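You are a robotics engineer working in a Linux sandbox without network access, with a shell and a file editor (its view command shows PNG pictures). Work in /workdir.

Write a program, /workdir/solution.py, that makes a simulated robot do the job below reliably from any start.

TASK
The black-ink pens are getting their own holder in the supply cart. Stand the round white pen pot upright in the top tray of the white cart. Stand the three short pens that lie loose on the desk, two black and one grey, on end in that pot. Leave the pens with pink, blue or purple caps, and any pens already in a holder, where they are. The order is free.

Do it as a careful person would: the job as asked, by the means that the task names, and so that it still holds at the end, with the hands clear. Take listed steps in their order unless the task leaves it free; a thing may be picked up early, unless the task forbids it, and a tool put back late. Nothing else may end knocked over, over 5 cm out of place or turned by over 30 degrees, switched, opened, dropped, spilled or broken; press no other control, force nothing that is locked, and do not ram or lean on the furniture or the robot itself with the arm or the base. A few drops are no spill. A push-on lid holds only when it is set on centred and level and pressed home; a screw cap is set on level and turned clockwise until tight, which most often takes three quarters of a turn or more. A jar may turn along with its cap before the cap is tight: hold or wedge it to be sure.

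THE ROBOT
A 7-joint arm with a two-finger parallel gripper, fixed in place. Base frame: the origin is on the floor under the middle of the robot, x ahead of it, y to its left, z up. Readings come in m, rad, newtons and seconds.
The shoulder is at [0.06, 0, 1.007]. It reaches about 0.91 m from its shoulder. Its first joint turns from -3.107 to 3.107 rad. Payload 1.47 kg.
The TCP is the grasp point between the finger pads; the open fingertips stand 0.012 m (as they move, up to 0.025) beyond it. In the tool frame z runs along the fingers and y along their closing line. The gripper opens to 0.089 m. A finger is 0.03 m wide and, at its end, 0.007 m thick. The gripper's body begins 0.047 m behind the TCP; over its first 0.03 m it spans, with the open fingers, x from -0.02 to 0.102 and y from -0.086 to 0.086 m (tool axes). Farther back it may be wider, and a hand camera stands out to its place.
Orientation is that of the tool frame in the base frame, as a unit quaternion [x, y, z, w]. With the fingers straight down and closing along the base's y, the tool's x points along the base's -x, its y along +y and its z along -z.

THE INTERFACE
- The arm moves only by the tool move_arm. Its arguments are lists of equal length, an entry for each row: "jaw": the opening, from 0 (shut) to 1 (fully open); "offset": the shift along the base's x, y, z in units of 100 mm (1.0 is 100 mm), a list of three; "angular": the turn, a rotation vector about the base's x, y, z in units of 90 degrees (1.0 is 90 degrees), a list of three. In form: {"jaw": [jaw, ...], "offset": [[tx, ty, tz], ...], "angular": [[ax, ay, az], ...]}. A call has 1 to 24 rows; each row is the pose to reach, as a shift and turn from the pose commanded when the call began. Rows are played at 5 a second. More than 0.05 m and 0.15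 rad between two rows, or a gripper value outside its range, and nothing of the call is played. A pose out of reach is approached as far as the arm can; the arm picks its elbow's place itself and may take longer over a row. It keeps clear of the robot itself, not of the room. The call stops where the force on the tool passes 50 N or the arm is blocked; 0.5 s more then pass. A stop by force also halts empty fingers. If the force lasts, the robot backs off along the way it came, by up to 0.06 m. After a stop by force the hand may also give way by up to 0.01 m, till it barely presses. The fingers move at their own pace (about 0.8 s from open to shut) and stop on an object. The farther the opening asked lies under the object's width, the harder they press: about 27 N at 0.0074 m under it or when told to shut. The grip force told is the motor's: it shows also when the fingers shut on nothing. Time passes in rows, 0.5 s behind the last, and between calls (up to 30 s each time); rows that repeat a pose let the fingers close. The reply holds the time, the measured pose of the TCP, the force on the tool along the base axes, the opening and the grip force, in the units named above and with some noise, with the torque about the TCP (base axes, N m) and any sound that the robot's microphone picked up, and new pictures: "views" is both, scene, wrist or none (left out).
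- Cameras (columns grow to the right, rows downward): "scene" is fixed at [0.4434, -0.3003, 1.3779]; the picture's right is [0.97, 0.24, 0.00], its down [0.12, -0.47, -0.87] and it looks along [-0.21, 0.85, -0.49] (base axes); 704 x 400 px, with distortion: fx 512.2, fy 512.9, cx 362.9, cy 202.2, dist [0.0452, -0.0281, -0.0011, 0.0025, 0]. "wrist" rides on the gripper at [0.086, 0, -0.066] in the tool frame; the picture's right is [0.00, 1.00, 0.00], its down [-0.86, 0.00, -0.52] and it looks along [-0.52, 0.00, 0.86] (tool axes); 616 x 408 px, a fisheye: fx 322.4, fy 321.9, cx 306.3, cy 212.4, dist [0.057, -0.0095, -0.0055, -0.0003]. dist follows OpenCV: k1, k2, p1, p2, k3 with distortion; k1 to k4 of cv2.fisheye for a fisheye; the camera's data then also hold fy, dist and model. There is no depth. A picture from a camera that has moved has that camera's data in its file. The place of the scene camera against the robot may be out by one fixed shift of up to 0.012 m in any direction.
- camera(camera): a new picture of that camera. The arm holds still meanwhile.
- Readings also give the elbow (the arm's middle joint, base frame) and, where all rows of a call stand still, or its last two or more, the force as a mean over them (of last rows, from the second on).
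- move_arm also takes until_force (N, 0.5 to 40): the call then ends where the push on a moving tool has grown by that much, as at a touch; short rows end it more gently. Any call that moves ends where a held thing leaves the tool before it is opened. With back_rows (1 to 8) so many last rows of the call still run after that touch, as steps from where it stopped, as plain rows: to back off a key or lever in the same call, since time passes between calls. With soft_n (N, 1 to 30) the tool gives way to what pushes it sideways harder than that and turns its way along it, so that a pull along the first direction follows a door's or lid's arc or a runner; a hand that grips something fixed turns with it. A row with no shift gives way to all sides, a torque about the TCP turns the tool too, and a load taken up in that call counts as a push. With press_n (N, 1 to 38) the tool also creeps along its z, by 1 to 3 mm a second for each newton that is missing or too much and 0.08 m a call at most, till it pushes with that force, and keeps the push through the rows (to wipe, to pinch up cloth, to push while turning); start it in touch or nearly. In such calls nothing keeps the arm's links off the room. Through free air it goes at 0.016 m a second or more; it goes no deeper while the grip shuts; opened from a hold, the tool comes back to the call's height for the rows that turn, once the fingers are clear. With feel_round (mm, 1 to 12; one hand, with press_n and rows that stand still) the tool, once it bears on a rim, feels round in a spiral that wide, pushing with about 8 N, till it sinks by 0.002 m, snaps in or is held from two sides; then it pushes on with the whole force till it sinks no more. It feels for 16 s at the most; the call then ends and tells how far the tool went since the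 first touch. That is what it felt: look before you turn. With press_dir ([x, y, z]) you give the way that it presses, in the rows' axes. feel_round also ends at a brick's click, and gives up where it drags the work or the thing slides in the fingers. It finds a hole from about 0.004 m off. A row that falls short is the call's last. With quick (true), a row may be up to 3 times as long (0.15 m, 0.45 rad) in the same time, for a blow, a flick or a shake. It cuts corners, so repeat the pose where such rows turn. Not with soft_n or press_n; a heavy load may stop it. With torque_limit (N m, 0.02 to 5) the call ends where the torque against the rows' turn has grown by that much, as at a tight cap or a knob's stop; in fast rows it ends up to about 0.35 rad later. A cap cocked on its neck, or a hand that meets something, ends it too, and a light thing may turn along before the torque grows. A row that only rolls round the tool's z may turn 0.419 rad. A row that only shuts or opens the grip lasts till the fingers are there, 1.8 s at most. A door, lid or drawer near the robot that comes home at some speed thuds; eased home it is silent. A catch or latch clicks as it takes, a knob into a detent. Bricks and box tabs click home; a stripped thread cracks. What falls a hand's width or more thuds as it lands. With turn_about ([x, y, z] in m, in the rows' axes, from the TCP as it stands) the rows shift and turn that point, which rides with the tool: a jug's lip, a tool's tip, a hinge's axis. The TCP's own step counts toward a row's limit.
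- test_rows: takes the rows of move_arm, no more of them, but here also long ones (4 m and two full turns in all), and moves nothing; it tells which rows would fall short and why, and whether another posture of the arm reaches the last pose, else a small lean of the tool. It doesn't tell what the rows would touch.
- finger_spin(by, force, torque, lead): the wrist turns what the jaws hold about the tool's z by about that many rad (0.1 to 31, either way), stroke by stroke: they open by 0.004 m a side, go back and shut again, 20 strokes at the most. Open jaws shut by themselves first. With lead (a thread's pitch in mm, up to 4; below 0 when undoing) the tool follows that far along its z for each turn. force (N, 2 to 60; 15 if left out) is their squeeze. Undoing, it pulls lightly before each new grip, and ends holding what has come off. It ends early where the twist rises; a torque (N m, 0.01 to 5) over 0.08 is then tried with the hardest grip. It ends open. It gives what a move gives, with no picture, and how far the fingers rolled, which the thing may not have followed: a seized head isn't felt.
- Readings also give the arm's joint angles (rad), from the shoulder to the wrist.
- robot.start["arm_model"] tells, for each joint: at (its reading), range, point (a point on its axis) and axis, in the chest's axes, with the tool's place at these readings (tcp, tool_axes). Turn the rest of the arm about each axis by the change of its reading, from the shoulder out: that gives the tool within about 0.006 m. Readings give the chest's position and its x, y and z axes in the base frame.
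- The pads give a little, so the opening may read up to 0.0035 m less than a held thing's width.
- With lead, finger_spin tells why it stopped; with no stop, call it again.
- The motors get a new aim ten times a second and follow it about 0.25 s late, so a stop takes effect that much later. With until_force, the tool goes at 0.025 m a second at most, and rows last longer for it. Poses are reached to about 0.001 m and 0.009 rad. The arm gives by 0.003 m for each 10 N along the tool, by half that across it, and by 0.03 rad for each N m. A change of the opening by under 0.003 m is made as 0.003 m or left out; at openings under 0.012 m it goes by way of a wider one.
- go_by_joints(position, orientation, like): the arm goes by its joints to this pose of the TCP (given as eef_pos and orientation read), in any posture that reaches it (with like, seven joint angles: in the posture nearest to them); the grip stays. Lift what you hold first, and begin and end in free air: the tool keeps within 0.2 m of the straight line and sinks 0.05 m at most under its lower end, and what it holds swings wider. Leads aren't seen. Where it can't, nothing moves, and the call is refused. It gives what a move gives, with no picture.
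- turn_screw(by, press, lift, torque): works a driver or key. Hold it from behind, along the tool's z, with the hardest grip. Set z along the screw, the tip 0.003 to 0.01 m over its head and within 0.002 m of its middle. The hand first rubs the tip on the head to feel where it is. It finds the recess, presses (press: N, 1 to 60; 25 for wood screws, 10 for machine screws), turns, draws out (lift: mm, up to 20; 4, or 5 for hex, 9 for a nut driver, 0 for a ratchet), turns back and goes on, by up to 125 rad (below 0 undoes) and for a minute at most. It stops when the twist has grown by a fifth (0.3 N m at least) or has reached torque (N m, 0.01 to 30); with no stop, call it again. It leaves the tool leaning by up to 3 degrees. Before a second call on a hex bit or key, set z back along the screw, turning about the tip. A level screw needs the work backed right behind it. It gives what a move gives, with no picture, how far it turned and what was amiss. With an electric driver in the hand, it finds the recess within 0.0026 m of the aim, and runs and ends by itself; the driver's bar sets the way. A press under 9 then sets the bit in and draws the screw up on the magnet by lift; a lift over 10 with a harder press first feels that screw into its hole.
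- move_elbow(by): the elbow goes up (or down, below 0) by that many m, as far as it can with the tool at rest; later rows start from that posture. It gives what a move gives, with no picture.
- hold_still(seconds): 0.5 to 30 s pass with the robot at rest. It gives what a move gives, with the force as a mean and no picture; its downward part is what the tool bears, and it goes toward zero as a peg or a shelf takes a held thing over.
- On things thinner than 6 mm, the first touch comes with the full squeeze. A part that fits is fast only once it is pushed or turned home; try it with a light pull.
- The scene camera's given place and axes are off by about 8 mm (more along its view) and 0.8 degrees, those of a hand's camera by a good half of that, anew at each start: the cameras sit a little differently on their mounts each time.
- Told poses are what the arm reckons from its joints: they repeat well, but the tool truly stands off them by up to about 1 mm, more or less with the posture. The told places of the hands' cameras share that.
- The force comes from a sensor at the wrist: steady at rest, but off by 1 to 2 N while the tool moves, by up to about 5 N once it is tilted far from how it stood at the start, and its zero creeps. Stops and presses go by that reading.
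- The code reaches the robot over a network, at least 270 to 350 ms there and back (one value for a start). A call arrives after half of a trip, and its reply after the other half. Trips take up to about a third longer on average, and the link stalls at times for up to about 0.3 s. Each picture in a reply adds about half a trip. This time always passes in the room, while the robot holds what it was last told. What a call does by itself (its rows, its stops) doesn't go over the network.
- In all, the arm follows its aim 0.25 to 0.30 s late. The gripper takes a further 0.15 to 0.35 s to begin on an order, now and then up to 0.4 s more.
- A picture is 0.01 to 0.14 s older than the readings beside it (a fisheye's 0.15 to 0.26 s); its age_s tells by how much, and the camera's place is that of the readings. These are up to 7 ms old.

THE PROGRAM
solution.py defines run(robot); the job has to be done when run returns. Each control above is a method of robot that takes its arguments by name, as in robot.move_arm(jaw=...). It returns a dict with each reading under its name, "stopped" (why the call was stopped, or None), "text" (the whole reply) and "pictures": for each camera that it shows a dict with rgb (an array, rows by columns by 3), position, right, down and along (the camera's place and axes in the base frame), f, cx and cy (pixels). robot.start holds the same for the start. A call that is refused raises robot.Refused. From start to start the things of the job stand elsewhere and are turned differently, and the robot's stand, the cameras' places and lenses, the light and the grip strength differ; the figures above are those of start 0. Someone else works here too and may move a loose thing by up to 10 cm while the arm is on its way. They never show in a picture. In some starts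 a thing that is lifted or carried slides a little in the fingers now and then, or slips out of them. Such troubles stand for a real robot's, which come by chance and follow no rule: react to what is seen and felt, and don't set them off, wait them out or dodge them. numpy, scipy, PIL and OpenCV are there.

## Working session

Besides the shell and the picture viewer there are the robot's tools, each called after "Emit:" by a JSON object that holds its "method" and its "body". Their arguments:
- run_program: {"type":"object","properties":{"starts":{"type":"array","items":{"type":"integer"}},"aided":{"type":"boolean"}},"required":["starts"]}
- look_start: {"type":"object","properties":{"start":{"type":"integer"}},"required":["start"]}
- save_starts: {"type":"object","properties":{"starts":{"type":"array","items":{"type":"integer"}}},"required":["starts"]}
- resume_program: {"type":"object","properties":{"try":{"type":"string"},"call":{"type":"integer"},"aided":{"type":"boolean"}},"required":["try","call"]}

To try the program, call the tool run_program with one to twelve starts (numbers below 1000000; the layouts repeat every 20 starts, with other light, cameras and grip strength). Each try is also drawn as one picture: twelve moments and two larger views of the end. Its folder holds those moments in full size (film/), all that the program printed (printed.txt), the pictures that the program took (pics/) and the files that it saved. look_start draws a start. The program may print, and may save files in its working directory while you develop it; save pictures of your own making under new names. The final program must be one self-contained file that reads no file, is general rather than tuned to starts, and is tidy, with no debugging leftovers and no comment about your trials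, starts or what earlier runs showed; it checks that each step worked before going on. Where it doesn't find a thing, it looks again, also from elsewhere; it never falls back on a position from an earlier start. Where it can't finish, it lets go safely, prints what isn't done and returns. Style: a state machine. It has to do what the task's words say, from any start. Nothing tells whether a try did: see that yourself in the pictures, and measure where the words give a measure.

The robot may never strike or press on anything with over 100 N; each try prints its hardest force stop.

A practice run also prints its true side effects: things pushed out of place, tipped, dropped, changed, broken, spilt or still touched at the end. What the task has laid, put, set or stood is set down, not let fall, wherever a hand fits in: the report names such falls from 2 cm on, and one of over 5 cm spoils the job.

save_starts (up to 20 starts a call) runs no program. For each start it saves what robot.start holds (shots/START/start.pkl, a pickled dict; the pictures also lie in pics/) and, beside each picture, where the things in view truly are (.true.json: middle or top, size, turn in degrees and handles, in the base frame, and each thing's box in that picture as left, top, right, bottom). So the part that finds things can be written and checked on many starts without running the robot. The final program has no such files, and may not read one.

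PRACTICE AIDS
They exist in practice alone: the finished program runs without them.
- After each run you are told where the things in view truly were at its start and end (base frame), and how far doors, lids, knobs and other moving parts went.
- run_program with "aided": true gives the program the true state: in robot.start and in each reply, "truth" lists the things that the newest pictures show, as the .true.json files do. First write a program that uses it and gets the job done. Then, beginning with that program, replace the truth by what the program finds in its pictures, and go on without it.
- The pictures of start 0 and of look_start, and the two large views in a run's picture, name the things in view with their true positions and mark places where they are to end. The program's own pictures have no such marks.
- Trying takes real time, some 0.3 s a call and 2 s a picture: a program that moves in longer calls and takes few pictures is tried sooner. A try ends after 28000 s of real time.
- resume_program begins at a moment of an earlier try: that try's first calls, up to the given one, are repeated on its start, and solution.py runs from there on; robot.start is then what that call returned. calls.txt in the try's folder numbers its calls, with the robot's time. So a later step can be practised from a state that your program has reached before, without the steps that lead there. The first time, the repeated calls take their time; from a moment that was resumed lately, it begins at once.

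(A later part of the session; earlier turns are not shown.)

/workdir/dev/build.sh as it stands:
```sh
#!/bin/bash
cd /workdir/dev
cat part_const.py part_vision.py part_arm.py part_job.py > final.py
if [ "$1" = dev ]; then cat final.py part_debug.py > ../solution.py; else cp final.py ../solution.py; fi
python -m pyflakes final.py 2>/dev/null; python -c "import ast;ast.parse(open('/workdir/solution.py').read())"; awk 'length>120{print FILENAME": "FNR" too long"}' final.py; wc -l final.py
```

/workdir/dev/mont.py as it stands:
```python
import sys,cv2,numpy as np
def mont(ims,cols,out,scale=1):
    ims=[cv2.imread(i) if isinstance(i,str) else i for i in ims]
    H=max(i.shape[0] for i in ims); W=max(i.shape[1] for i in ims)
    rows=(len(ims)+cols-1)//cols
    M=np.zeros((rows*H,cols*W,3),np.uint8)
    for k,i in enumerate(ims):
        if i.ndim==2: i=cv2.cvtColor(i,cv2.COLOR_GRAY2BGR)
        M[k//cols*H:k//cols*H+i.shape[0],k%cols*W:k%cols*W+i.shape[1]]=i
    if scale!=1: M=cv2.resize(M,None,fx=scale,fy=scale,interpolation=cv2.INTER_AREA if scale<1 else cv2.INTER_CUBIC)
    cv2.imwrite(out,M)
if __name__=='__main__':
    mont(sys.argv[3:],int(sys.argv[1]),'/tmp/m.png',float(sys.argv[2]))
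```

```bash
cd /workdir/dev && cat part_job.py
```

```text
# ---------------------------------------------------------------- the job

class State(Enum):
    SURVEY = auto()
    FIND_TRAY = auto()
    FIND_POT = auto()
    GRASP_POT = auto()
    LIFT_POT = auto()
    CARRY_POT = auto()
    CHECK_POT = auto()
    FIND_PEN = auto()
    GRASP_PEN = auto()
    CARRY_PEN = auto()
    AIM_PEN = auto()
    INSERT_PEN = auto()
    CHECK_PENS = auto()
    PUT_BACK = auto()
    RECOVER = auto()
    DONE = auto()


MOST_VISITS = 14
SURVEY_VANTAGE = (0.5, 1.15, deg(42))  # radius, height and tilt of the hand
TRAY_VANTAGES = [(0.55, 1.1, deg(31)), SURVEY_VANTAGE]
POT_VANTAGES = [(0.6, 1.1, deg(42)), (0.5, 1.1, deg(28))]
PEN_VANTAGES = [(0.55, 1.05, deg(35)), (0.66, 1.05, deg(45)), (0.45, 1.05, deg(25))]


class Job:
    """Each state is the method of its name, which returns the next state."""

    def __init__(self, robot):
        self.arm = Arm(robot)
        self.views = []            # taken with open fingers; they calibrate the camera
        self.tray_bearing = self.pot_bearing = self.pen_bearing = azimuth(self.arm.tcp)
        self.tray = self.spot = self.pot = self.pen = None
        self.taken_at = None       # the pose in which the thing in the hand was grasped
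        self.rim_in_hand = None
        self.first_view = self.first_hold = self.hold = None
        self.pot_placed = False
        self.pens_standing = 0
        self.setbacks = 0          # with the pen that is next

    def run(self):
        state, visits = State.SURVEY, Counter()
        while state is not State.DONE:
            visits[state] += 1
            if visits[state] > MOST_VISITS:
                raise Impossible(f"the step {state.name} keeps failing")
            try:
                state = getattr(self, state.name.lower())()
            except (Halt, self.arm.robot.Refused) as trouble:
                print(f"{state.name}: {trouble}")
                state = State.RECOVER

    # ---- looking

    def look_from(self, bearing, vantage):
        radius, z, tilt = vantage
        self.arm.travel(Pose(polar(bearing, radius, z), bearing, tilt))
        self.views.append(self.arm.look())
        return self.views[-1]

    def search(self, what, find, bearing, vantages):
        """Looks along a bearing, then to both sides of it, then the same from elsewhere."""
        self.arm.rise()
        for turns in ([0, -25, 25], [50, -50]):
            for vantage in vantages:
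                for turn in deg(turns):
                    found = find(self.look_from(bearing + turn, vantage))
                    if found:
                        return found
        raise Impossible(f"{what} was not found")

    def calibrate(self):
        self.arm.mount_error += mount_error(self.views)

    def survey(self):
        home = azimuth(self.arm.tcp)
        for turn in deg([-30, 0, 30]):
            self.look_from(home + turn, SURVEY_VANTAGE)
        self.calibrate()
        tray = best_of([find_tray(view, 0.0) for view in self.views], 0.25)
        pot = best_of([find_pot_on_desk(view, 0.0) for view in self.views], 0.25)
        self.tray_bearing = azimuth(tray.centre) if tray else home
        self.pot_bearing = azimuth(pot.rim) if pot else home
        return State.FIND_TRAY

    def find_tray(self):
        self.tray = self.search("the cart's top tray", find_tray, self.tray_bearing, TRAY_VANTAGES)
        self.tray_bearing = azimuth(self.tray.centre)
        if abs(wrap(self.tray_bearing - azimuth(self.arm.tcp))) > deg(10):
            return State.FIND_TRAY
        self.spot, room = free_spot(self.views[-1], self.tray)
        if room < POT_RADIUS + 0.02:
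            raise Impossible("the tray has no room for the pot")
        return State.FIND_POT

    # ---- the pot

    def see_pot(self, view):
        return best_of([find_pot_on_desk(view), find_pot_in_tray(view, self.tray)], 0.4)

    def find_pot(self):
        self.pot = self.search("the pot, standing upright,", self.see_pot, self.pot_bearing, POT_VANTAGES)
        self.pot_bearing = azimuth(self.pot.rim)
        if in_tray(self.tray, self.pot.rim):
            return State.CHECK_POT
        self.pen_bearing = self.pot_bearing
        self.calibrate()
        return State.GRASP_POT

    @staticmethod
    def round_pot(rim, tilt):
        """The pose with the fingers round the pot, as deep as the palm allows."""
        return Pose(rim - (0.042 - POT_RADIUS * np.sin(tilt)) / np.cos(tilt) * UP, azimuth(rim), tilt)

    def pot_tilt(self):
        """The most upright tilt of the hand at which the arm can take, lift and carry the pot."""
        rims = [self.pot.rim, at_height(self.pot.rim, POT_CARRY_RIM_Z), at_height(self.spot, POT_CARRY_RIM_Z)]
        for tilt in deg(np.arange(0, 61, 4)):
            if self.arm.kinematics.reaches(*(self.round_pot(rim, tilt) for rim in rims), elbow_bend=0.55):
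                break
        return tilt

    @staticmethod
    def standoff(grasp):
        return shifted(grasp, 0.02 * UP - 0.06 * hand_frame(grasp.heading, grasp.tilt)[:, 2])

    def grasp_pot(self):
        arm, aimed = self.arm, self.pot.rim
        arm.line(self.standoff(self.round_pot(aimed, max(self.pot_tilt(), deg(24)))))
        self.pot = find_pot_on_desk(arm.look())
        if not self.pot:
            return State.FIND_POT
        if gap(self.pot.rim, aimed) > 0.012:
            return State.GRASP_POT
        self.taken_at = self.round_pot(self.pot.rim, self.pot_tilt())
        arm.line(self.standoff(self.taken_at))
        if arm.line(self.taken_at, 0.005, until_force=4):
            arm.line(self.standoff(arm.pose), 0.015)
            return State.GRASP_POT
        if not arm.take(POT_RADIUS):
            self.release_pot()
            return State.GRASP_POT
        self.rim_in_hand = (self.pot.rim - arm.tcp) @ arm.frame
        return State.LIFT_POT

    def pot_sag(self):
        """How far the held pot has slid down in the fingers."""
        view = self.arm.look()
        if not self.arm.holds(POT_RADIUS):
            raise Halt("the pot is no longer in the fingers")
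        rim = view.tcp + view.frame @ self.rim_in_hand
        return rim[2] - fit_pot(view, rim - 0.02 * UP, 0.026).rim[2]

    def lift_pot(self):
        for rise, step in ((0.04, 0.01), (POT_CARRY_RIM_Z - self.pot.rim[2], 0.02)):
            self.arm.line(shifted(self.taken_at, rise * UP), step)
            if self.pot_sag() > 0.012:
                print("The pot slid in the fingers; taking it anew.")
                return State.PUT_BACK
        return State.CARRY_POT

    def carry_pot(self):
        self.arm.swing(self.round_pot(at_height(self.spot, POT_CARRY_RIM_Z), self.taken_at.tilt))
        self.set_pot_down(TRAY_FLOOR_Z)
        return State.CHECK_POT

    def set_pot_down(self, floor_z):
        """Lowers the pot until it stands, and only then lets go."""
        arm = self.arm
        for _ in range(3):
            height = (arm.tcp + arm.frame @ self.rim_in_hand)[2] - self.pot_sag() - POT_HEIGHT - floor_z
            contact = shifted(arm.pose, -height * UP)
            if height > 0.05:
                arm.line(shifted(contact, 0.04 * UP), 0.02)
            if arm.feel(contact, 3, 0.002) and arm.holds(POT_RADIUS) and arm.tcp[2] < contact.tcp[2] + 0.008:
                return self.release_pot()
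        raise Halt("the pot found no floor where one should be")

    def release_pot(self):
        self.arm.grip(1)
        self.arm.line(self.standoff(self.arm.pose), 0.015)

    def check_pot(self):
        self.pot = find_pot_in_tray(self.arm.look(), self.tray)
        if not self.pot:
            self.pot = self.search("the pot, standing in the tray,", lambda view: find_pot_in_tray(view, self.tray),
                                   azimuth(self.spot), TRAY_VANTAGES)
        self.pot_placed = True
        return State.FIND_PEN

    # ---- the pens

    def find_pen(self):
        pens = self.search("a pen", find_pens, self.pen_bearing, PEN_VANTAGES)
        pens.sort(key=lambda pen: gap(pen.centre, SHOULDER))
        self.pen = pens.pop(self.setbacks % len(pens))
        self.pen_bearing = azimuth(np.mean([pen.centre for pen in pens or [self.pen]], 0))
        return State.GRASP_PEN

    def pen_grasp(self):
        """A pinch at one end, tilted along the pen; a little askew only where reach demands it."""
        centre, angle = self.pen
        ways = sorted([angle, angle + np.pi], key=lambda way: abs(wrap(way - azimuth(centre))))
        for skew, tilt, way in product(deg([0, 12, -12, 24, -24]), deg([45, 55]), ways):
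            pinch = at_height(centre, DESK_Z) - (PEN_LENGTH / 2 - PEN_GRIP) * towards(way)
            grasp = placing(PAD_CORNER, pinch, way + skew, tilt)
            if (abs(wrap(grasp.heading - azimuth(grasp.tcp))) < deg(110)
                    and self.arm.kinematics.reaches(grasp, shifted(grasp, 0.14 * UP))):
                return grasp
        raise Impossible("a pen lies out of reach")

    def grasp_pen(self):
        arm, aimed = self.arm, self.pen_grasp()
        arm.travel(shifted(aimed, 0.13 * UP))
        arm.line(shifted(aimed, 0.05 * UP - 0.01 * towards(aimed.heading)))
        pens = find_pens(arm.look())
        if not pens:
            self.pen_bearing = azimuth(self.pen.centre)
            return State.FIND_PEN
        self.pen = min(pens, key=lambda pen: gap(pen.centre, self.pen.centre))
        grasp = self.pen_grasp()
        if gap(grasp.tcp, aimed.tcp) > 0.02 or abs(wrap(grasp.heading - aimed.heading)) > deg(15):
            arm.shift(0.08 * UP)
            return State.GRASP_PEN
        arm.grip(PEN_JAW)
        arm.line(shifted(grasp, 0.02 * UP), 0.015)
        if not arm.feel(grasp, 3, 0.001) or arm.tcp[2] > grasp.tcp[2] + 0.006:
            raise Halt("the fingers did not meet the desk beside the pen")
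        arm.shift(0.0008 * UP)
        if not arm.take(PEN_RADIUS):
            raise Halt("the fingers did not close on the pen")
        self.taken_at, self.first_view = arm.pose, arm.look()
        point, slant = PAD_CORNER + 0.0045 * UP @ arm.frame, deg(90) - grasp.tilt
        self.hold = self.first_hold = Hold(point, slant, point + (PEN_LENGTH - PEN_GRIP) * slanted(slant))
        return State.CARRY_PEN

    def confirm_pen(self):
        if not self.arm.holds(PEN_RADIUS):
            raise Halt("the pen is no longer in the fingers")

    def watch_pen(self):
        """Takes a picture and follows the pen's seat in the fingers."""
        view = self.arm.look()
        self.confirm_pen()
        self.hold = track_pen(view, self.first_view, self.first_hold) or self.hold
        return view

    @staticmethod
    def high_over(point, heading, tilt=deg(5)):
        """A high pose with the fingers down, in which a pen hangs clear of everything."""
        return Pose(polar(azimuth(point), SAFE_RADIUS, SAFE_Z), heading, tilt)

    def pot_heading(self):
        """Over the pot the camera faces the tray's free end, and more toward the robot for reach."""
        side = np.sign(wrap(azimuth(self.spot) - azimuth(self.tray.centre)))
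        return azimuth(self.pot.rim) + side * deg(np.interp(gap(self.pot.rim, SHOULDER), [0.66, 0.76], [100, 130]))

    def carry_pen(self):
        arm = self.arm
        if gap(arm.tcp, self.taken_at.tcp) < 0.02:
            arm.shift(max(self.taken_at.tcp[2] + 0.12 - arm.tcp[2], 0) * UP, 0.012)
            self.confirm_pen()
        arm.swing(self.high_over(arm.tcp, arm.pose.heading))
        self.confirm_pen()
        arm.swing(self.high_over(self.pot.rim, self.pot_heading(), deg(-10)))
        self.confirm_pen()
        return State.AIM_PEN

    def pen_pose(self, ahead, height):
        """The pose with the pen's tip in its lane, this far toward the camera side and over the rim."""
        heading, tilt = self.pot_heading(), min(PEN_LEAN - self.hold.slant, deg(5))
        lane = PEN_LANES[(self.pens_standing + self.setbacks) % len(PEN_LANES)]
        tip = self.pot.rim + turn_z(heading) @ [ahead, -lane, height]
        return placing(self.hold.tip, tip, heading, tilt)

    def aim_pen(self):
        arm = self.arm
        arm.line(Pose(within(0.64, self.pot.rim + 0.19 * UP), self.pot_heading(), deg(-10)))
        pot = find_pot_in_tray(self.watch_pen(), self.tray)
        if not pot:
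            arm.line(self.high_over(self.spot, self.pot_heading(), deg(15)))
            pot = find_pot_in_tray(self.watch_pen(), self.tray)
        if not pot:
            raise Impossible("the pot no longer stands in the tray")
        moved, self.pot = gap(pot.rim, self.pot.rim), pot
        if self.hold.slant < deg(-15):
            print("The pen has swung too far in the fingers; taking it anew.")
            return State.PUT_BACK
        return State.AIM_PEN if moved > 0.02 else State.INSERT_PEN

    def insert_pen(self):
        arm = self.arm
        arm.line(self.pen_pose(0.003, 0.025), 0.015)
        self.watch_pen()
        entry = self.pen_pose(0.003, 0.012)
        arm.line(entry, 0.008)
        seated = self.pen_pose(0.015, POT_BASE - POT_HEIGHT)
        arm.feel(seated, 2.5, 0.0015)
        self.confirm_pen()
        if arm.tcp[2] > seated.tcp[2] + (0.02 if self.setbacks < 2 else 0.05):
            print("The pen met something on its way into the pot; trying beside it.")
            self.setbacks += 1
            arm.line(shifted(entry, 0.02 * UP), 0.012)
            return State.AIM_PEN
        arm.grip(0.3)
        arm.shift(0.08 * UP, 0.02)
        arm.grip(1)
        return State.CHECK_PENS

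    def check_pens(self):
        """Counts the pens in the pot, from other sides too while one seems to be missing."""
        counts = []
        for turn in deg([0, 30, -30]):
            heading = self.pot_heading() + turn
            above = within(0.66, self.pot.rim + 0.13 * UP + 0.02 * towards(heading))
            self.arm.line(Pose(above, heading, deg(5)), 0.02)
            view = self.arm.look()
            pot = find_pot_in_tray(view, self.tray)
            if pot:
                self.pot = pot
                counts.append(count_pens_in_pot(view, pot.rim))
                if counts[-1] > self.pens_standing:
                    self.setbacks = 0
                    break
        self.arm.rise()
        if not counts:
            self.pot_placed = False
            return State.CHECK_POT
        self.pens_standing = min(max(counts), self.pens_standing + 1)
        return State.DONE if self.pens_standing == PEN_COUNT else State.FIND_PEN

    # ---- when something goes wrong

    def put_back(self):
        """Sets what the hand holds down where it was taken."""
        arm, place = self.arm, self.taken_at
        if gap(arm.tcp, place.tcp) > 0.02:
            arm.rise()
            arm.swing(self.high_over(place.tcp, place.heading) if arm.holds(PEN_RADIUS)
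                      else shifted(place, (POT_CARRY_RIM_Z - self.pot.rim[2]) * UP))
        if arm.holds(POT_RADIUS):
            self.set_pot_down(DESK_Z)
            return State.GRASP_POT
        arm.swing(shifted(place, 0.14 * UP))
        arm.feel(place, 3, 0.0015)
        arm.grip(PEN_JAW)
        return State.RECOVER

    def recover(self):
        """Gets clear of everything, and goes on by what the hand holds."""
        arm = self.arm
        arm.look()
        if arm.holds(POT_RADIUS) or arm.holds(PEN_RADIUS):
            self.setbacks += 1
            return State.PUT_BACK
        arm.grip(min((arm.reading["opening"] + 0.01) / FULL_OPENING, 1))  # frees whatever is pinched
        arm.rise()
        arm.grip(1)
        if self.spot is None:
            return State.FIND_TRAY
        if not self.pot_placed:
            self.pot_bearing = azimuth(arm.tcp)
            return State.FIND_POT
        if in_tray(self.tray, arm.tcp):
            return State.CHECK_PENS
        self.setbacks += 1
        self.pen_bearing = azimuth(arm.tcp)
        return State.FIND_PEN

    def give_up(self, reason):
        arm = self.arm
        with suppress(Halt, arm.robot.Refused):
            if arm.holds(POT_RADIUS) or arm.holds(PEN_RADIUS):
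                self.put_back()
        with suppress(Halt, arm.robot.Refused):
            arm.rise()
        print(f"Not finished: {reason}.")
        if not self.pot_placed:
            print("The pot does not stand in the tray.")
        print(f"{PEN_COUNT - self.pens_standing} of the {PEN_COUNT} pens do not stand in the pot.")


def run(robot):
    job = Job(robot)
    try:
        job.run()
    except Impossible as reason:
        job.give_up(reason)
    else:
        print("The pot stands in the top tray with the three pens in it.")
```

```bash
cd /workdir/dev && ./build.sh dev && cat summ.py && cat showlog.py && cat h.py && ls ../runs | tail -20; free -m; nproc
```

```text
985 final.py
import sys,re,glob,numpy as np
AB=dict(survey='S',find_tray='Ft',find_pot='Fp',grasp_pot='Gp',lift_pot='Lp',carry_pot='Cp',check_pot='Kp',find_pen='f',grasp_pen='g',carry_pen='c',aim_pen='a',insert_pen='i',check_pens='k',put_back='PUTBACK',recover='RECOVER')
for d in sorted(sum([glob.glob(f'/workdir/runs/{a}*') for a in sys.argv[1:]],[])):
    out=[]; t=''
    for l in open(d+'/out.txt'):
        if l.startswith('STATE'): out.append(AB.get(l.split()[1],l.split()[1]))
        elif l.startswith('!!'): out.append('<'+l[3:70].strip()+'>')
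        elif '> count_pens' in l: out[-1]+=l.split()[-1]
        elif '> sag' in l:
            if abs(float(l.split()[-1]))>0.007: out.append(f'sag{float(l.split()[-1])*1000:.0f}')
        elif '> track_pen' in l:
            m=re.search(r'slant=\((.*?)\), tip=\(\[(.*?)\]',l)
            if not m: out.append('?')
            elif abs(np.degrees(float(m[1]))-45)>6: out.append(f'slant{np.degrees(float(m[1])):.0f}')
        elif l.startswith('Traceback'): out.append('CRASH')
        elif re.match(r'   \d',l):
            t=l.split()[0]
            if 'thud' in l: out.append('THUD')
    print(d.split('/')[-1],t,' '.join(out))
import sys,pickle,cv2
sys.path.insert(0,'/workdir/dev')
from mont import mont
d,cols,sc=sys.argv[1],int(sys.argv[2]),float(sys.argv[3])
ims=[]
L=pickle.load(open(f'/workdir/runs/{d}/log.pkl','rb'))
for a in sys.argv[4:]:
    if '/' in a:
        d,a=a.split('/'); L=pickle.load(open(f'/workdir/runs/{d}/log.pkl','rb'))
    t,_,k=a.partition(':')
    c=[L[int(t)]] if t.lstrip('-').isdigit() else [e for e in L if e['tag']==t]
    for e in (c if k=='' else [c[int(k)]]):
        im=e['pic']['rgb'][...,::-1].copy(); cv2.putText(im,a+' '+e['tag'],(5,15),0,0.5,(0,255,0),1); ims.append(im)
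mont(ims,cols,'/tmp/m.png',sc)
import pickle,glob,time,sys
exec(open('/workdir/dev/final.py').read())
from mont import mont
np.set_printoptions(precision=3,suppress=True,linewidth=170)
def toolpose(e): return np.array(e['read']['eef_pos']),Rotation.from_quat(e['read']['orientation']).as_matrix()
def runs(*pats):
    for d in sorted(sum([glob.glob(f'/workdir/runs/{p}') for p in pats],[])):
        try: L=pickle.load(open(d+'/log.pkl','rb'))
        except FileNotFoundError: continue
        E=[e for e in L if e['tag'] in('survey','desk','tray','prepot','find_tray','find_pot') and e['read']['opening']>0.085][:6]
        err=mount_error([View(e['pic'],*toolpose(e),np.zeros(3)) for e in E])
        for e in L: e['view']=View(e['pic'],*toolpose(e),err); e['raw']=View(e['pic'],*toolpose(e),np.zeros(3)); e['cal']=err
        yield d.split('/')[-1],L
def things(e,*names): return [x for x in e['truth'] if x['name'] in names]
005_start8
005_start9
006_start0
006_start10
006_start11
006_start12
007_start10
007_start11
007_start12
007_start13
007_start14
007_start15
007_start16
007_start17
007_start18
007_start19
008_start11
008_start12
008_start15
008_start17
               total        used        free      shared  buff/cache   available
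Mem:            3984         340        3233          13         632        3644
Swap:              0           0           0
2
```

Emit:
{"method": "run_program", "body": {"starts": [20,21,22,23,24,30,36,38,39], "aided": true}}

```text
start 20: the program ran to its end; ended at 285 s after 113 calls; force stops 0; side effects: none; picture: runs/009_start20/film.png
truly, at the start (base frame, m): pen pot middle [0.491, 0.637, 0.809], turned -87.0 degrees; cart top tray top [0.0, 0.6, 0.692], turned 0.0 degrees; drawing pen middle [0.45, 0.362, 0.766], turned 0.0 degrees; drawing pen middle [0.53, 0.392, 0.766], turned 0.0 degrees; fineliner middle [0.6, 0.389, 0.765], turned 0.0 degrees
truly, at the end (base frame, m): pen pot middle [-0.069, 0.604, 0.741], turned -41.0 degrees; drawing pen middle [-0.059, 0.616, 0.764], turned 143.0 degrees; drawing pen middle [-0.057, 0.605, 0.763], turned 128.0 degrees; fineliner middle [-0.049, 0.594, 0.766], turned 98.0 degrees; brush pen cap middle [0.056, 0.607, 0.855], turned -58.0 degrees; brush pen cap middle [0.056, 0.622, 0.855], turned -57.0 degrees; brush pen cap middle [0.056, 0.636, 0.855], turned -84.0 degrees; brush pen cap middle [0.071, 0.593, 0.855], turned -75.0 degrees; brush pen cap middle [0.071, 0.612, 0.855], turned 18.0 degrees; brush pen cap middle [0.056, 0.655, 0.855], turned -104.0 degrees; brush pen cap middle [0.071, 0.626, 0.855], turned 0.0 degrees; brush pen cap middle [0.056, 0.67, 0.855], turned -125.0 degrees; brush pen cap middle [0.071, 0.641, 0.855], turned -125.0 degrees; brush pen cap middle [0.086, 0.593, 0.855], turned -105.0 degrees; brush pen cap middle [0.071, 0.655, 0.855], turned 84.0 degrees; brush pen cap middle [0.056, 0.684, 0.855], turned -96.0 degrees
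The pot stands in the top tray with the three pens in it.

start 21: the program ran to its end; ended at 293 s after 115 calls; force stops 0; side effects: none; picture: runs/009_start21/film.png
truly, at the start (base frame, m): pen pot middle [0.471, 0.623, 0.809], turned -83.0 degrees; cart top tray top [0.0, 0.55, 0.692], turned 0.0 degrees; drawing pen middle [0.45, 0.312, 0.766], turned 0.0 degrees; drawing pen middle [0.53, 0.342, 0.766], turned 0.0 degrees; fineliner middle [0.6, 0.339, 0.765], turned 0.0 degrees; brush pen cap middle [0.178, 0.543, 0.855], turned 15.0 degrees; brush pen cap middle [0.164, 0.543, 0.855], turned -50.0 degrees; brush pen cap middle [0.149, 0.543, 0.855], turned 5.0 degrees; brush pen cap middle [0.135, 0.543, 0.855], turned -50.0 degrees; brush pen cap middle [0.115, 0.543, 0.855], turned 5.0 degrees; brush pen cap middle [0.178, 0.557, 0.855], turned -23.0 degrees; brush pen cap middle [0.193, 0.557, 0.855], turned 80.0 degrees; brush pen cap middle [0.164, 0.557, 0.855], turned 85.0 degrees; brush pen cap middle [0.1, 0.543, 0.855], turned -35.0 degrees; brush pen cap middle [0.135, 0.557, 0.855], turned -70.0 degrees; brush pen cap middle [0.086, 0.543, 0.855], turned -105.0 degrees
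truly, at the end (base frame, m): pen pot middle [-0.067, 0.55, 0.741], turned -33.0 degrees; cart top tray top [0.0, 0.55, 0.692], turned 0.0 degrees; drawing pen middle [-0.058, 0.564, 0.764], turned 138.0 degrees; drawing pen middle [-0.056, 0.553, 0.763], turned 117.0 degrees; fineliner middle [-0.045, 0.542, 0.766], turned 98.0 degrees; brush pen cap middle [0.056, 0.557, 0.855], turned -58.0 degrees; brush pen cap middle [0.056, 0.572, 0.855], turned -57.0 degrees; brush pen cap middle [0.056, 0.586, 0.855], turned -84.0 degrees; brush pen cap middle [0.071, 0.543, 0.855], turned -75.0 degrees; brush pen cap middle [0.056, 0.605, 0.855], turned -104.0 degrees; brush pen cap middle [0.071, 0.562, 0.855], turned 18.0 degrees; brush pen cap middle [0.071, 0.576, 0.855], turned 0.0 degrees; brush pen cap middle [0.056, 0.62, 0.855], turned -125.0 degrees; brush pen cap middle [0.071, 0.591, 0.855], turned -125.0 degrees; brush pen cap middle [0.071, 0.605, 0.855], turned 84.0 degrees; brush pen cap middle [0.056, 0.634, 0.855], turned -96.0 degrees
The pot stands in the top tray with the three pens in it.

start 22: the program ran to its end; ended at 288 s after 113 calls; force stops 0; side effects: none; picture: runs/009_start22/film.png
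truly, at the start (base frame, m): pen pot middle [0.691, 0.177, 0.809], turned -133.0 degrees; cart top tray top [0.424, 0.495, 0.692], turned -45.0 degrees; drawing pen middle [0.574, 0.009, 0.766], turned -45.0 degrees; drawing pen middle [0.652, -0.027, 0.766], turned -45.0 degrees; fineliner middle [0.7, -0.078, 0.765], turned -45.0 degrees; drawing pen cap middle [0.614, 0.049, 0.766], turned -45.0 degrees; brush pen cap middle [0.545, 0.364, 0.855], turned -30.0 degrees; brush pen cap middle [0.535, 0.374, 0.855], turned -95.0 degrees
truly, at the end (base frame, m): pen pot middle [0.381, 0.54, 0.741], turned -89.0 degrees; cart top tray top [0.424, 0.495, 0.692], turned -45.0 degrees; drawing pen middle [0.401, 0.544, 0.767], turned 88.0 degrees; drawing pen middle [0.391, 0.534, 0.763], turned 82.0 degrees; fineliner middle [0.391, 0.521, 0.766], turned 55.0 degrees; brush pen cap middle [0.469, 0.461, 0.855], turned -103.0 degrees; brush pen cap middle [0.479, 0.471, 0.855], turned -102.0 degrees; brush pen cap middle [0.489, 0.481, 0.855], turned -129.0 degrees; brush pen cap middle [0.469, 0.44, 0.855], turned -120.0 degrees; brush pen cap middle [0.483, 0.454, 0.855], turned -27.0 degrees; brush pen cap middle [0.493, 0.464, 0.855], turned -45.0 degrees; brush pen cap middle [0.503, 0.495, 0.855], turned -149.0 degrees; brush pen cap middle [0.479, 0.429, 0.855], turned -150.0 degrees; brush pen cap middle [0.503, 0.474, 0.855], turned -170.0 degrees; brush pen cap middle [0.513, 0.505, 0.855], turned -170.0 degrees; brush pen cap middle [0.5, 0.45, 0.855], turned -82.0 degrees
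The pot stands in the top tray with the three pens in it.

start 23: the program ran to its end; ended at 293 s after 113 calls; force stops 0; side effects: none; picture: runs/009_start23/film.png
truly, at the start (base frame, m): pen pot middle [0.786, 0.083, 0.809], turned -180.0 degrees; cart top tray top [0.389, 0.46, 0.692], turned -45.0 degrees; drawing pen middle [0.539, -0.027, 0.766], turned -45.0 degrees; drawing pen middle [0.617, -0.062, 0.766], turned -45.0 degrees; fineliner middle [0.664, -0.113, 0.765], turned -45.0 degrees; brush pen cap middle [0.51, 0.328, 0.855], turned -30.0 degrees; brush pen cap middle [0.499, 0.339, 0.855], turned -95.0 degrees; brush pen cap middle [0.489, 0.349, 0.855], turned -40.0 degrees; brush pen cap middle [0.531, 0.328, 0.855], turned 35.0 degrees; brush pen cap middle [0.52, 0.339, 0.855], turned -68.0 degrees; brush pen cap middle [0.479, 0.359, 0.855], turned -95.0 degrees; brush pen cap middle [0.51, 0.349, 0.855], turned 40.0 degrees; brush pen cap middle [0.541, 0.338, 0.855], turned -174.0 degrees; brush pen cap middle [0.465, 0.373, 0.855], turned -40.0 degrees; brush pen cap middle [0.503, 0.363, 0.855], turned -117.0 degrees; brush pen cap middle [0.489, 0.37, 0.855], turned -115.0 degrees
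truly, at the end (base frame, m): pen pot middle [0.348, 0.499, 0.741], turned -126.0 degrees; drawing pen middle [0.358, 0.492, 0.763], turned 90.0 degrees; drawing pen middle [0.363, 0.502, 0.764], turned 114.0 degrees; fineliner middle [0.359, 0.478, 0.767], turned 55.0 degrees; brush pen cap middle [0.434, 0.425, 0.855], turned -103.0 degrees; brush pen cap middle [0.444, 0.435, 0.855], turned -102.0 degrees; brush pen cap middle [0.454, 0.446, 0.855], turned -129.0 degrees; brush pen cap middle [0.434, 0.404, 0.855], turned -120.0 degrees; brush pen cap middle [0.468, 0.459, 0.855], turned -149.0 degrees; brush pen cap middle [0.447, 0.418, 0.855], turned -27.0 degrees; brush pen cap middle [0.458, 0.428, 0.855], turned -45.0 degrees; brush pen cap middle [0.478, 0.469, 0.855], turned -170.0 degrees; brush pen cap middle [0.468, 0.439, 0.855], turned -170.0 degrees; brush pen cap middle [0.444, 0.394, 0.855], turned -150.0 degrees; brush pen cap middle [0.478, 0.449, 0.855], turned 39.0 degrees; brush pen cap middle [0.488, 0.48, 0.855], turned -141.0 degrees
The pot stands in the top tray with the three pens in it.

start 24: the program ran to its end; ended at 295 s after 118 calls; force stops 0; side effects: none; picture: runs/009_start24/film.png
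truly, at the start (base frame, m): pen pot middle [0.582, 0.576, 0.809], turned 20.0 degrees; cart top tray top [0.05, 0.55, 0.692], turned 0.0 degrees; drawing pen middle [0.5, 0.312, 0.766], turned 0.0 degrees; drawing pen middle [0.58, 0.342, 0.766], turned 0.0 degrees; fineliner middle [0.65, 0.339, 0.765], turned 0.0 degrees; brush pen cap middle [0.121, 0.543, 0.855], turned -75.0 degrees; brush pen cap middle [0.106, 0.557, 0.855], turned -58.0 degrees; brush pen cap middle [0.136, 0.543, 0.855], turned -105.0 degrees; brush pen cap middle [0.106, 0.572, 0.855], turned -57.0 degrees; brush pen cap middle [0.121, 0.562, 0.855], turned 18.0 degrees; brush pen cap middle [0.15, 0.543, 0.855], turned -35.0 degrees; brush pen cap middle [0.106, 0.586, 0.855], turned -84.0 degrees; brush pen cap middle [0.121, 0.576, 0.855], turned 0.0 degrees; brush pen cap middle [0.141, 0.557, 0.855], turned -9.0 degrees; brush pen cap middle [0.136, 0.572, 0.855], turned -37.0 degrees; brush pen cap middle [0.165, 0.543, 0.855], turned 5.0 degrees
truly, at the end (base frame, m): pen pot middle [-0.007, 0.555, 0.741], turned 63.0 degrees; cart top tray top [0.05, 0.55, 0.692], turned 0.0 degrees; drawing pen middle [0.003, 0.568, 0.764], turned 134.0 degrees; drawing pen middle [0.004, 0.556, 0.763], turned 112.0 degrees; fineliner middle [0.013, 0.545, 0.766], turned 91.0 degrees; brush pen cap middle [0.106, 0.557, 0.855], turned -58.0 degrees; brush pen cap middle [0.106, 0.572, 0.855], turned -57.0 degrees; brush pen cap middle [0.106, 0.586, 0.855], turned -84.0 degrees; brush pen cap middle [0.106, 0.605, 0.855], turned -104.0 degrees; brush pen cap middle [0.121, 0.543, 0.855], turned -75.0 degrees; brush pen cap middle [0.121, 0.562, 0.855], turned 18.0 degrees; brush pen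 cap middle [0.121, 0.576, 0.855], turned 0.0 degrees; brush pen cap middle [0.106, 0.62, 0.855], turned -125.0 degrees; brush pen cap middle [0.121, 0.591, 0.855], turned -125.0 degrees; brush pen cap middle [0.121, 0.605, 0.855], turned 84.0 degrees; brush pen cap middle [0.106, 0.634, 0.855], turned -96.0 degrees
truly, parts that move: sliding door slides from -790 (shut) to 0 (open) mm: 0 at the start, 0 to 0 on the way, 0 at the end
The pot stands in the top tray with the three pens in it.

start 30: the program ran to its end; ended at 289 s after 115 calls; force stops 0; side effects: none; picture: runs/009_start30/film.png
truly, at the start (base frame, m): pen pot middle [0.399, 0.628, 0.809], turned 166.0 degrees; drawing pen middle [0.45, 0.412, 0.766], turned 0.0 degrees; drawing pen middle [0.53, 0.442, 0.766], turned 0.0 degrees; fineliner middle [0.6, 0.439, 0.765], turned 0.0 degrees; drawing pen cap middle [0.45, 0.468, 0.766], turned 0.0 degrees; drawing pen cap middle [0.53, 0.498, 0.766], turned 0.0 degrees; fineliner cap middle [0.6, 0.493, 0.766], turned 0.0 degrees
truly, at the end (base frame, m): pen pot middle [-0.064, 0.651, 0.741], turned -152.0 degrees; drawing pen middle [-0.055, 0.671, 0.768], turned 127.0 degrees; drawing pen middle [-0.054, 0.657, 0.763], turned 131.0 degrees; fineliner middle [-0.044, 0.649, 0.765], turned 97.0 degrees; brush pen cap middle [0.056, 0.657, 0.855], turned -58.0 degrees; brush pen cap middle [0.071, 0.643, 0.855], turned -75.0 degrees; brush pen cap middle [0.056, 0.672, 0.855], turned -57.0 degrees; brush pen cap middle [0.071, 0.662, 0.855], turned 18.0 degrees; brush pen cap middle [0.056, 0.686, 0.855], turned -84.0 degrees; brush pen cap middle [0.086, 0.643, 0.855], turned -105.0 degrees; brush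 pen cap middle [0.071, 0.676, 0.855], turned 0.0 degrees; brush pen cap middle [0.056, 0.705, 0.855], turned -104.0 degrees; brush pen cap middle [0.071, 0.691, 0.855], turned -125.0 degrees; brush pen cap middle [0.091, 0.657, 0.855], turned -9.0 degrees; brush pen cap middle [0.086, 0.672, 0.855], turned -37.0 degrees; brush pen cap middle [0.1, 0.643, 0.855], turned -35.0 degrees
The pot stands in the top tray with the three pens in it.

start 36: the program ran to its end; ended at 278 s after 113 calls; force stops 0; side effects: none; picture: runs/009_start36/film.png
truly, at the start (base frame, m): pen pot middle [0.4, 0.6, 0.809], turned -15.0 degrees; cart top tray top [0.0, 0.65, 0.692], turned 0.0 degrees; drawing pen middle [0.45, 0.412, 0.766], turned 0.0 degrees; drawing pen middle [0.53, 0.442, 0.766], turned 0.0 degrees; fineliner middle [0.6, 0.439, 0.765], turned 0.0 degrees; brush pen cap middle [0.178, 0.643, 0.855], turned 15.0 degrees; brush pen cap middle [0.164, 0.643, 0.855], turned -50.0 degrees; brush pen cap middle [0.149, 0.643, 0.855], turned 5.0 degrees; brush pen cap middle [0.135, 0.643, 0.855], turned -50.0 degrees; brush pen cap middle [0.115, 0.643, 0.855], turned 5.0 degrees; brush pen cap middle [0.193, 0.657, 0.855], turned 80.0 degrees; brush pen cap middle [0.178, 0.657, 0.855], turned -23.0 degrees; brush pen cap middle [0.164, 0.657, 0.855], turned 85.0 degrees; brush pen cap middle [0.1, 0.643, 0.855], turned -35.0 degrees; brush pen cap middle [0.135, 0.657, 0.855], turned -70.0 degrees; brush pen cap middle [0.149, 0.662, 0.855], turned -72.0 degrees
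truly, at the end (base frame, m): pen pot middle [-0.07, 0.651, 0.741], turned 24.0 degrees; cart top tray top [0.0, 0.65, 0.692], turned 0.0 degrees; drawing pen middle [-0.063, 0.666, 0.764], turned 148.0 degrees; drawing pen middle [-0.059, 0.655, 0.763], turned 122.0 degrees; fineliner middle [-0.049, 0.646, 0.766], turned 97.0 degrees; brush pen cap middle [0.056, 0.657, 0.855], turned -58.0 degrees; brush pen cap middle [0.071, 0.643, 0.855], turned -75.0 degrees; brush pen cap middle [0.056, 0.672, 0.855], turned -57.0 degrees; brush pen cap middle [0.071, 0.662, 0.855], turned 18.0 degrees; brush pen cap middle [0.056, 0.686, 0.855], turned -84.0 degrees; brush pen cap middle [0.086, 0.643, 0.855], turned -105.0 degrees; brush pen cap middle [0.071, 0.676, 0.855], turned 0.0 degrees; brush pen cap middle [0.056, 0.705, 0.855], turned -104.0 degrees; brush pen cap middle [0.071, 0.691, 0.855], turned -125.0 degrees; brush pen cap middle [0.091, 0.657, 0.855], turned -9.0 degrees; brush pen cap middle [0.086, 0.672, 0.855], turned -37.0 degrees
The pot stands in the top tray with the three pens in it.

start 38: the program ran to its end; ended at 615 s after 280 calls; force stops 0; side effects: none; picture: runs/009_start38/film.png
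truly, at the start (base frame, m): pen pot middle [0.67, 0.179, 0.809], turned 12.0 degrees; cart top tray top [0.389, 0.46, 0.692], turned -45.0 degrees; drawing pen middle [0.539, -0.027, 0.766], turned -45.0 degrees; drawing pen middle [0.617, -0.062, 0.766], turned -45.0 degrees; fineliner middle [0.664, -0.113, 0.765], turned -45.0 degrees; brush pen cap middle [0.51, 0.328, 0.855], turned -30.0 degrees; brush pen cap middle [0.499, 0.339, 0.855], turned -95.0 degrees; brush pen cap middle [0.489, 0.349, 0.855], turned -40.0 degrees; brush pen cap middle [0.531, 0.328, 0.855], turned 35.0 degrees; brush pen cap middle [0.52, 0.339, 0.855], turned -68.0 degrees; brush pen cap middle [0.479, 0.359, 0.855], turned -95.0 degrees; brush pen cap middle [0.51, 0.349, 0.855], turned 40.0 degrees; brush pen cap middle [0.541, 0.338, 0.855], turned -174.0 degrees; brush pen cap middle [0.465, 0.373, 0.855], turned -40.0 degrees; brush pen cap middle [0.503, 0.363, 0.855], turned -117.0 degrees; brush pen cap middle [0.489, 0.37, 0.855], turned -115.0 degrees
truly, at the end (base frame, m): pen pot middle [0.637, 0.11, 0.809], turned 17.0 degrees; cart top tray top [0.389, 0.46, 0.692], turned -45.0 degrees; drawing pen middle [0.539, -0.027, 0.766], turned -45.0 degrees; drawing pen middle [0.617, -0.062, 0.766], turned -45.0 degrees; fineliner middle [0.664, -0.113, 0.765], turned -45.0 degrees; drawing pen cap middle [0.578, 0.013, 0.766], turned -45.0 degrees; brush pen cap middle [0.531, 0.328, 0.855], turned 35.0 degrees; drawing pen cap middle [0.656, -0.022, 0.766], turned -45.0 degrees; brush pen cap middle [0.541, 0.338, 0.855], turned -174.0 degrees; brush pen cap middle [0.51, 0.328, 0.855], turned -30.0 degrees; brush pen cap middle [0.551, 0.349, 0.855], turned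 -6.0 degrees; brush pen cap middle [0.52, 0.339, 0.855], turned -68.0 degrees; brush pen cap middle [0.561, 0.359, 0.855], turned -156.0 degrees; brush pen cap middle [0.534, 0.352, 0.855], turned 155.0 degrees; brush pen cap middle [0.499, 0.339, 0.855], turned -95.0 degrees; brush pen cap middle [0.571, 0.369, 0.855], turned -176.0 degrees
The pot slid in the fingers; taking it anew.
The pot slid in the fingers; taking it anew.
The pot slid in the fingers; taking it anew.
The pot slid in the fingers; taking it anew.
CARRY_POT: the pot found no floor where one should be
The pot slid in the fingers; taking it anew.
The pot slid in the fingers; taking it anew.
CARRY_POT: the pot found no floor where one should be
The pot slid in the fingers; taking it anew.
The pot slid in the fingers; taking it anew.
CARRY_POT: the pot found no floor where one should be
The pot slid in the fingers; taking it anew.
The pot slid in the fingers; taking it anew.
Not finished: the step GRASP_POT keeps failing.
The pot does not stand in the tray.
3 of the 3 pens do not stand in the pot.

start 39: the program ran to its end; ended at 379 s after 186 calls; force stops 0; side effects: pen pot is still touched; picture: runs/009_start39/film.png
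truly, at the start (base frame, m): pen pot middle [0.508, 0.237, 0.809], turned 87.0 degrees; cart top tray top [0.05, 0.6, 0.692], turned 0.0 degrees; drawing pen middle [0.5, 0.362, 0.766], turned 0.0 degrees; drawing pen middle [0.58, 0.392, 0.766], turned 0.0 degrees; fineliner middle [0.65, 0.389, 0.765], turned 0.0 degrees
truly, at the end (base frame, m): pen pot middle [0.51, 0.24, 1.038], turned 86.0 degrees; cart top tray top [0.05, 0.6, 0.692], turned 0.0 degrees; drawing pen middle [0.5, 0.362, 0.766], turned 0.0 degrees; drawing pen middle [0.58, 0.392, 0.766], turned 0.0 degrees; fineliner middle [0.65, 0.389, 0.765], turned 0.0 degrees; drawing pen cap middle [0.5, 0.418, 0.766], turned 0.0 degrees; drawing pen cap middle [0.58, 0.448, 0.766], turned 0.0 degrees; fineliner cap middle [0.65, 0.443, 0.766], turned 0.0 degrees; brush pen cap middle [0.717, 0.509, 0.766], turned 177.0 degrees
The pot slid in the fingers; taking it anew.
PUT_BACK: the pot found no floor where one should be
PUT_BACK: the pot found no floor where one should be
PUT_BACK: the pot found no floor where one should be
PUT_BACK: the pot found no floor where one should be
PUT_BACK: the pot found no floor where one should be
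PUT_BACK: the pot found no floor where one should be
PUT_BACK: the pot found no floor where one should be
PUT_BACK: the pot found no floor where one should be
PUT_BACK: the pot found no floor where one should be
PUT_BACK: the pot found no floor where one should be
PUT_BACK: the pot found no floor where one should be
PUT_BACK: the pot found no floor where one should be
PUT_BACK: the pot found no floor where one should be
PUT_BACK: the pot found no floor where one should be
Not finished: the step PUT_BACK keeps failing.
The pot does not stand in the tray.
3 of the 3 pens do not stand in the pot.
```

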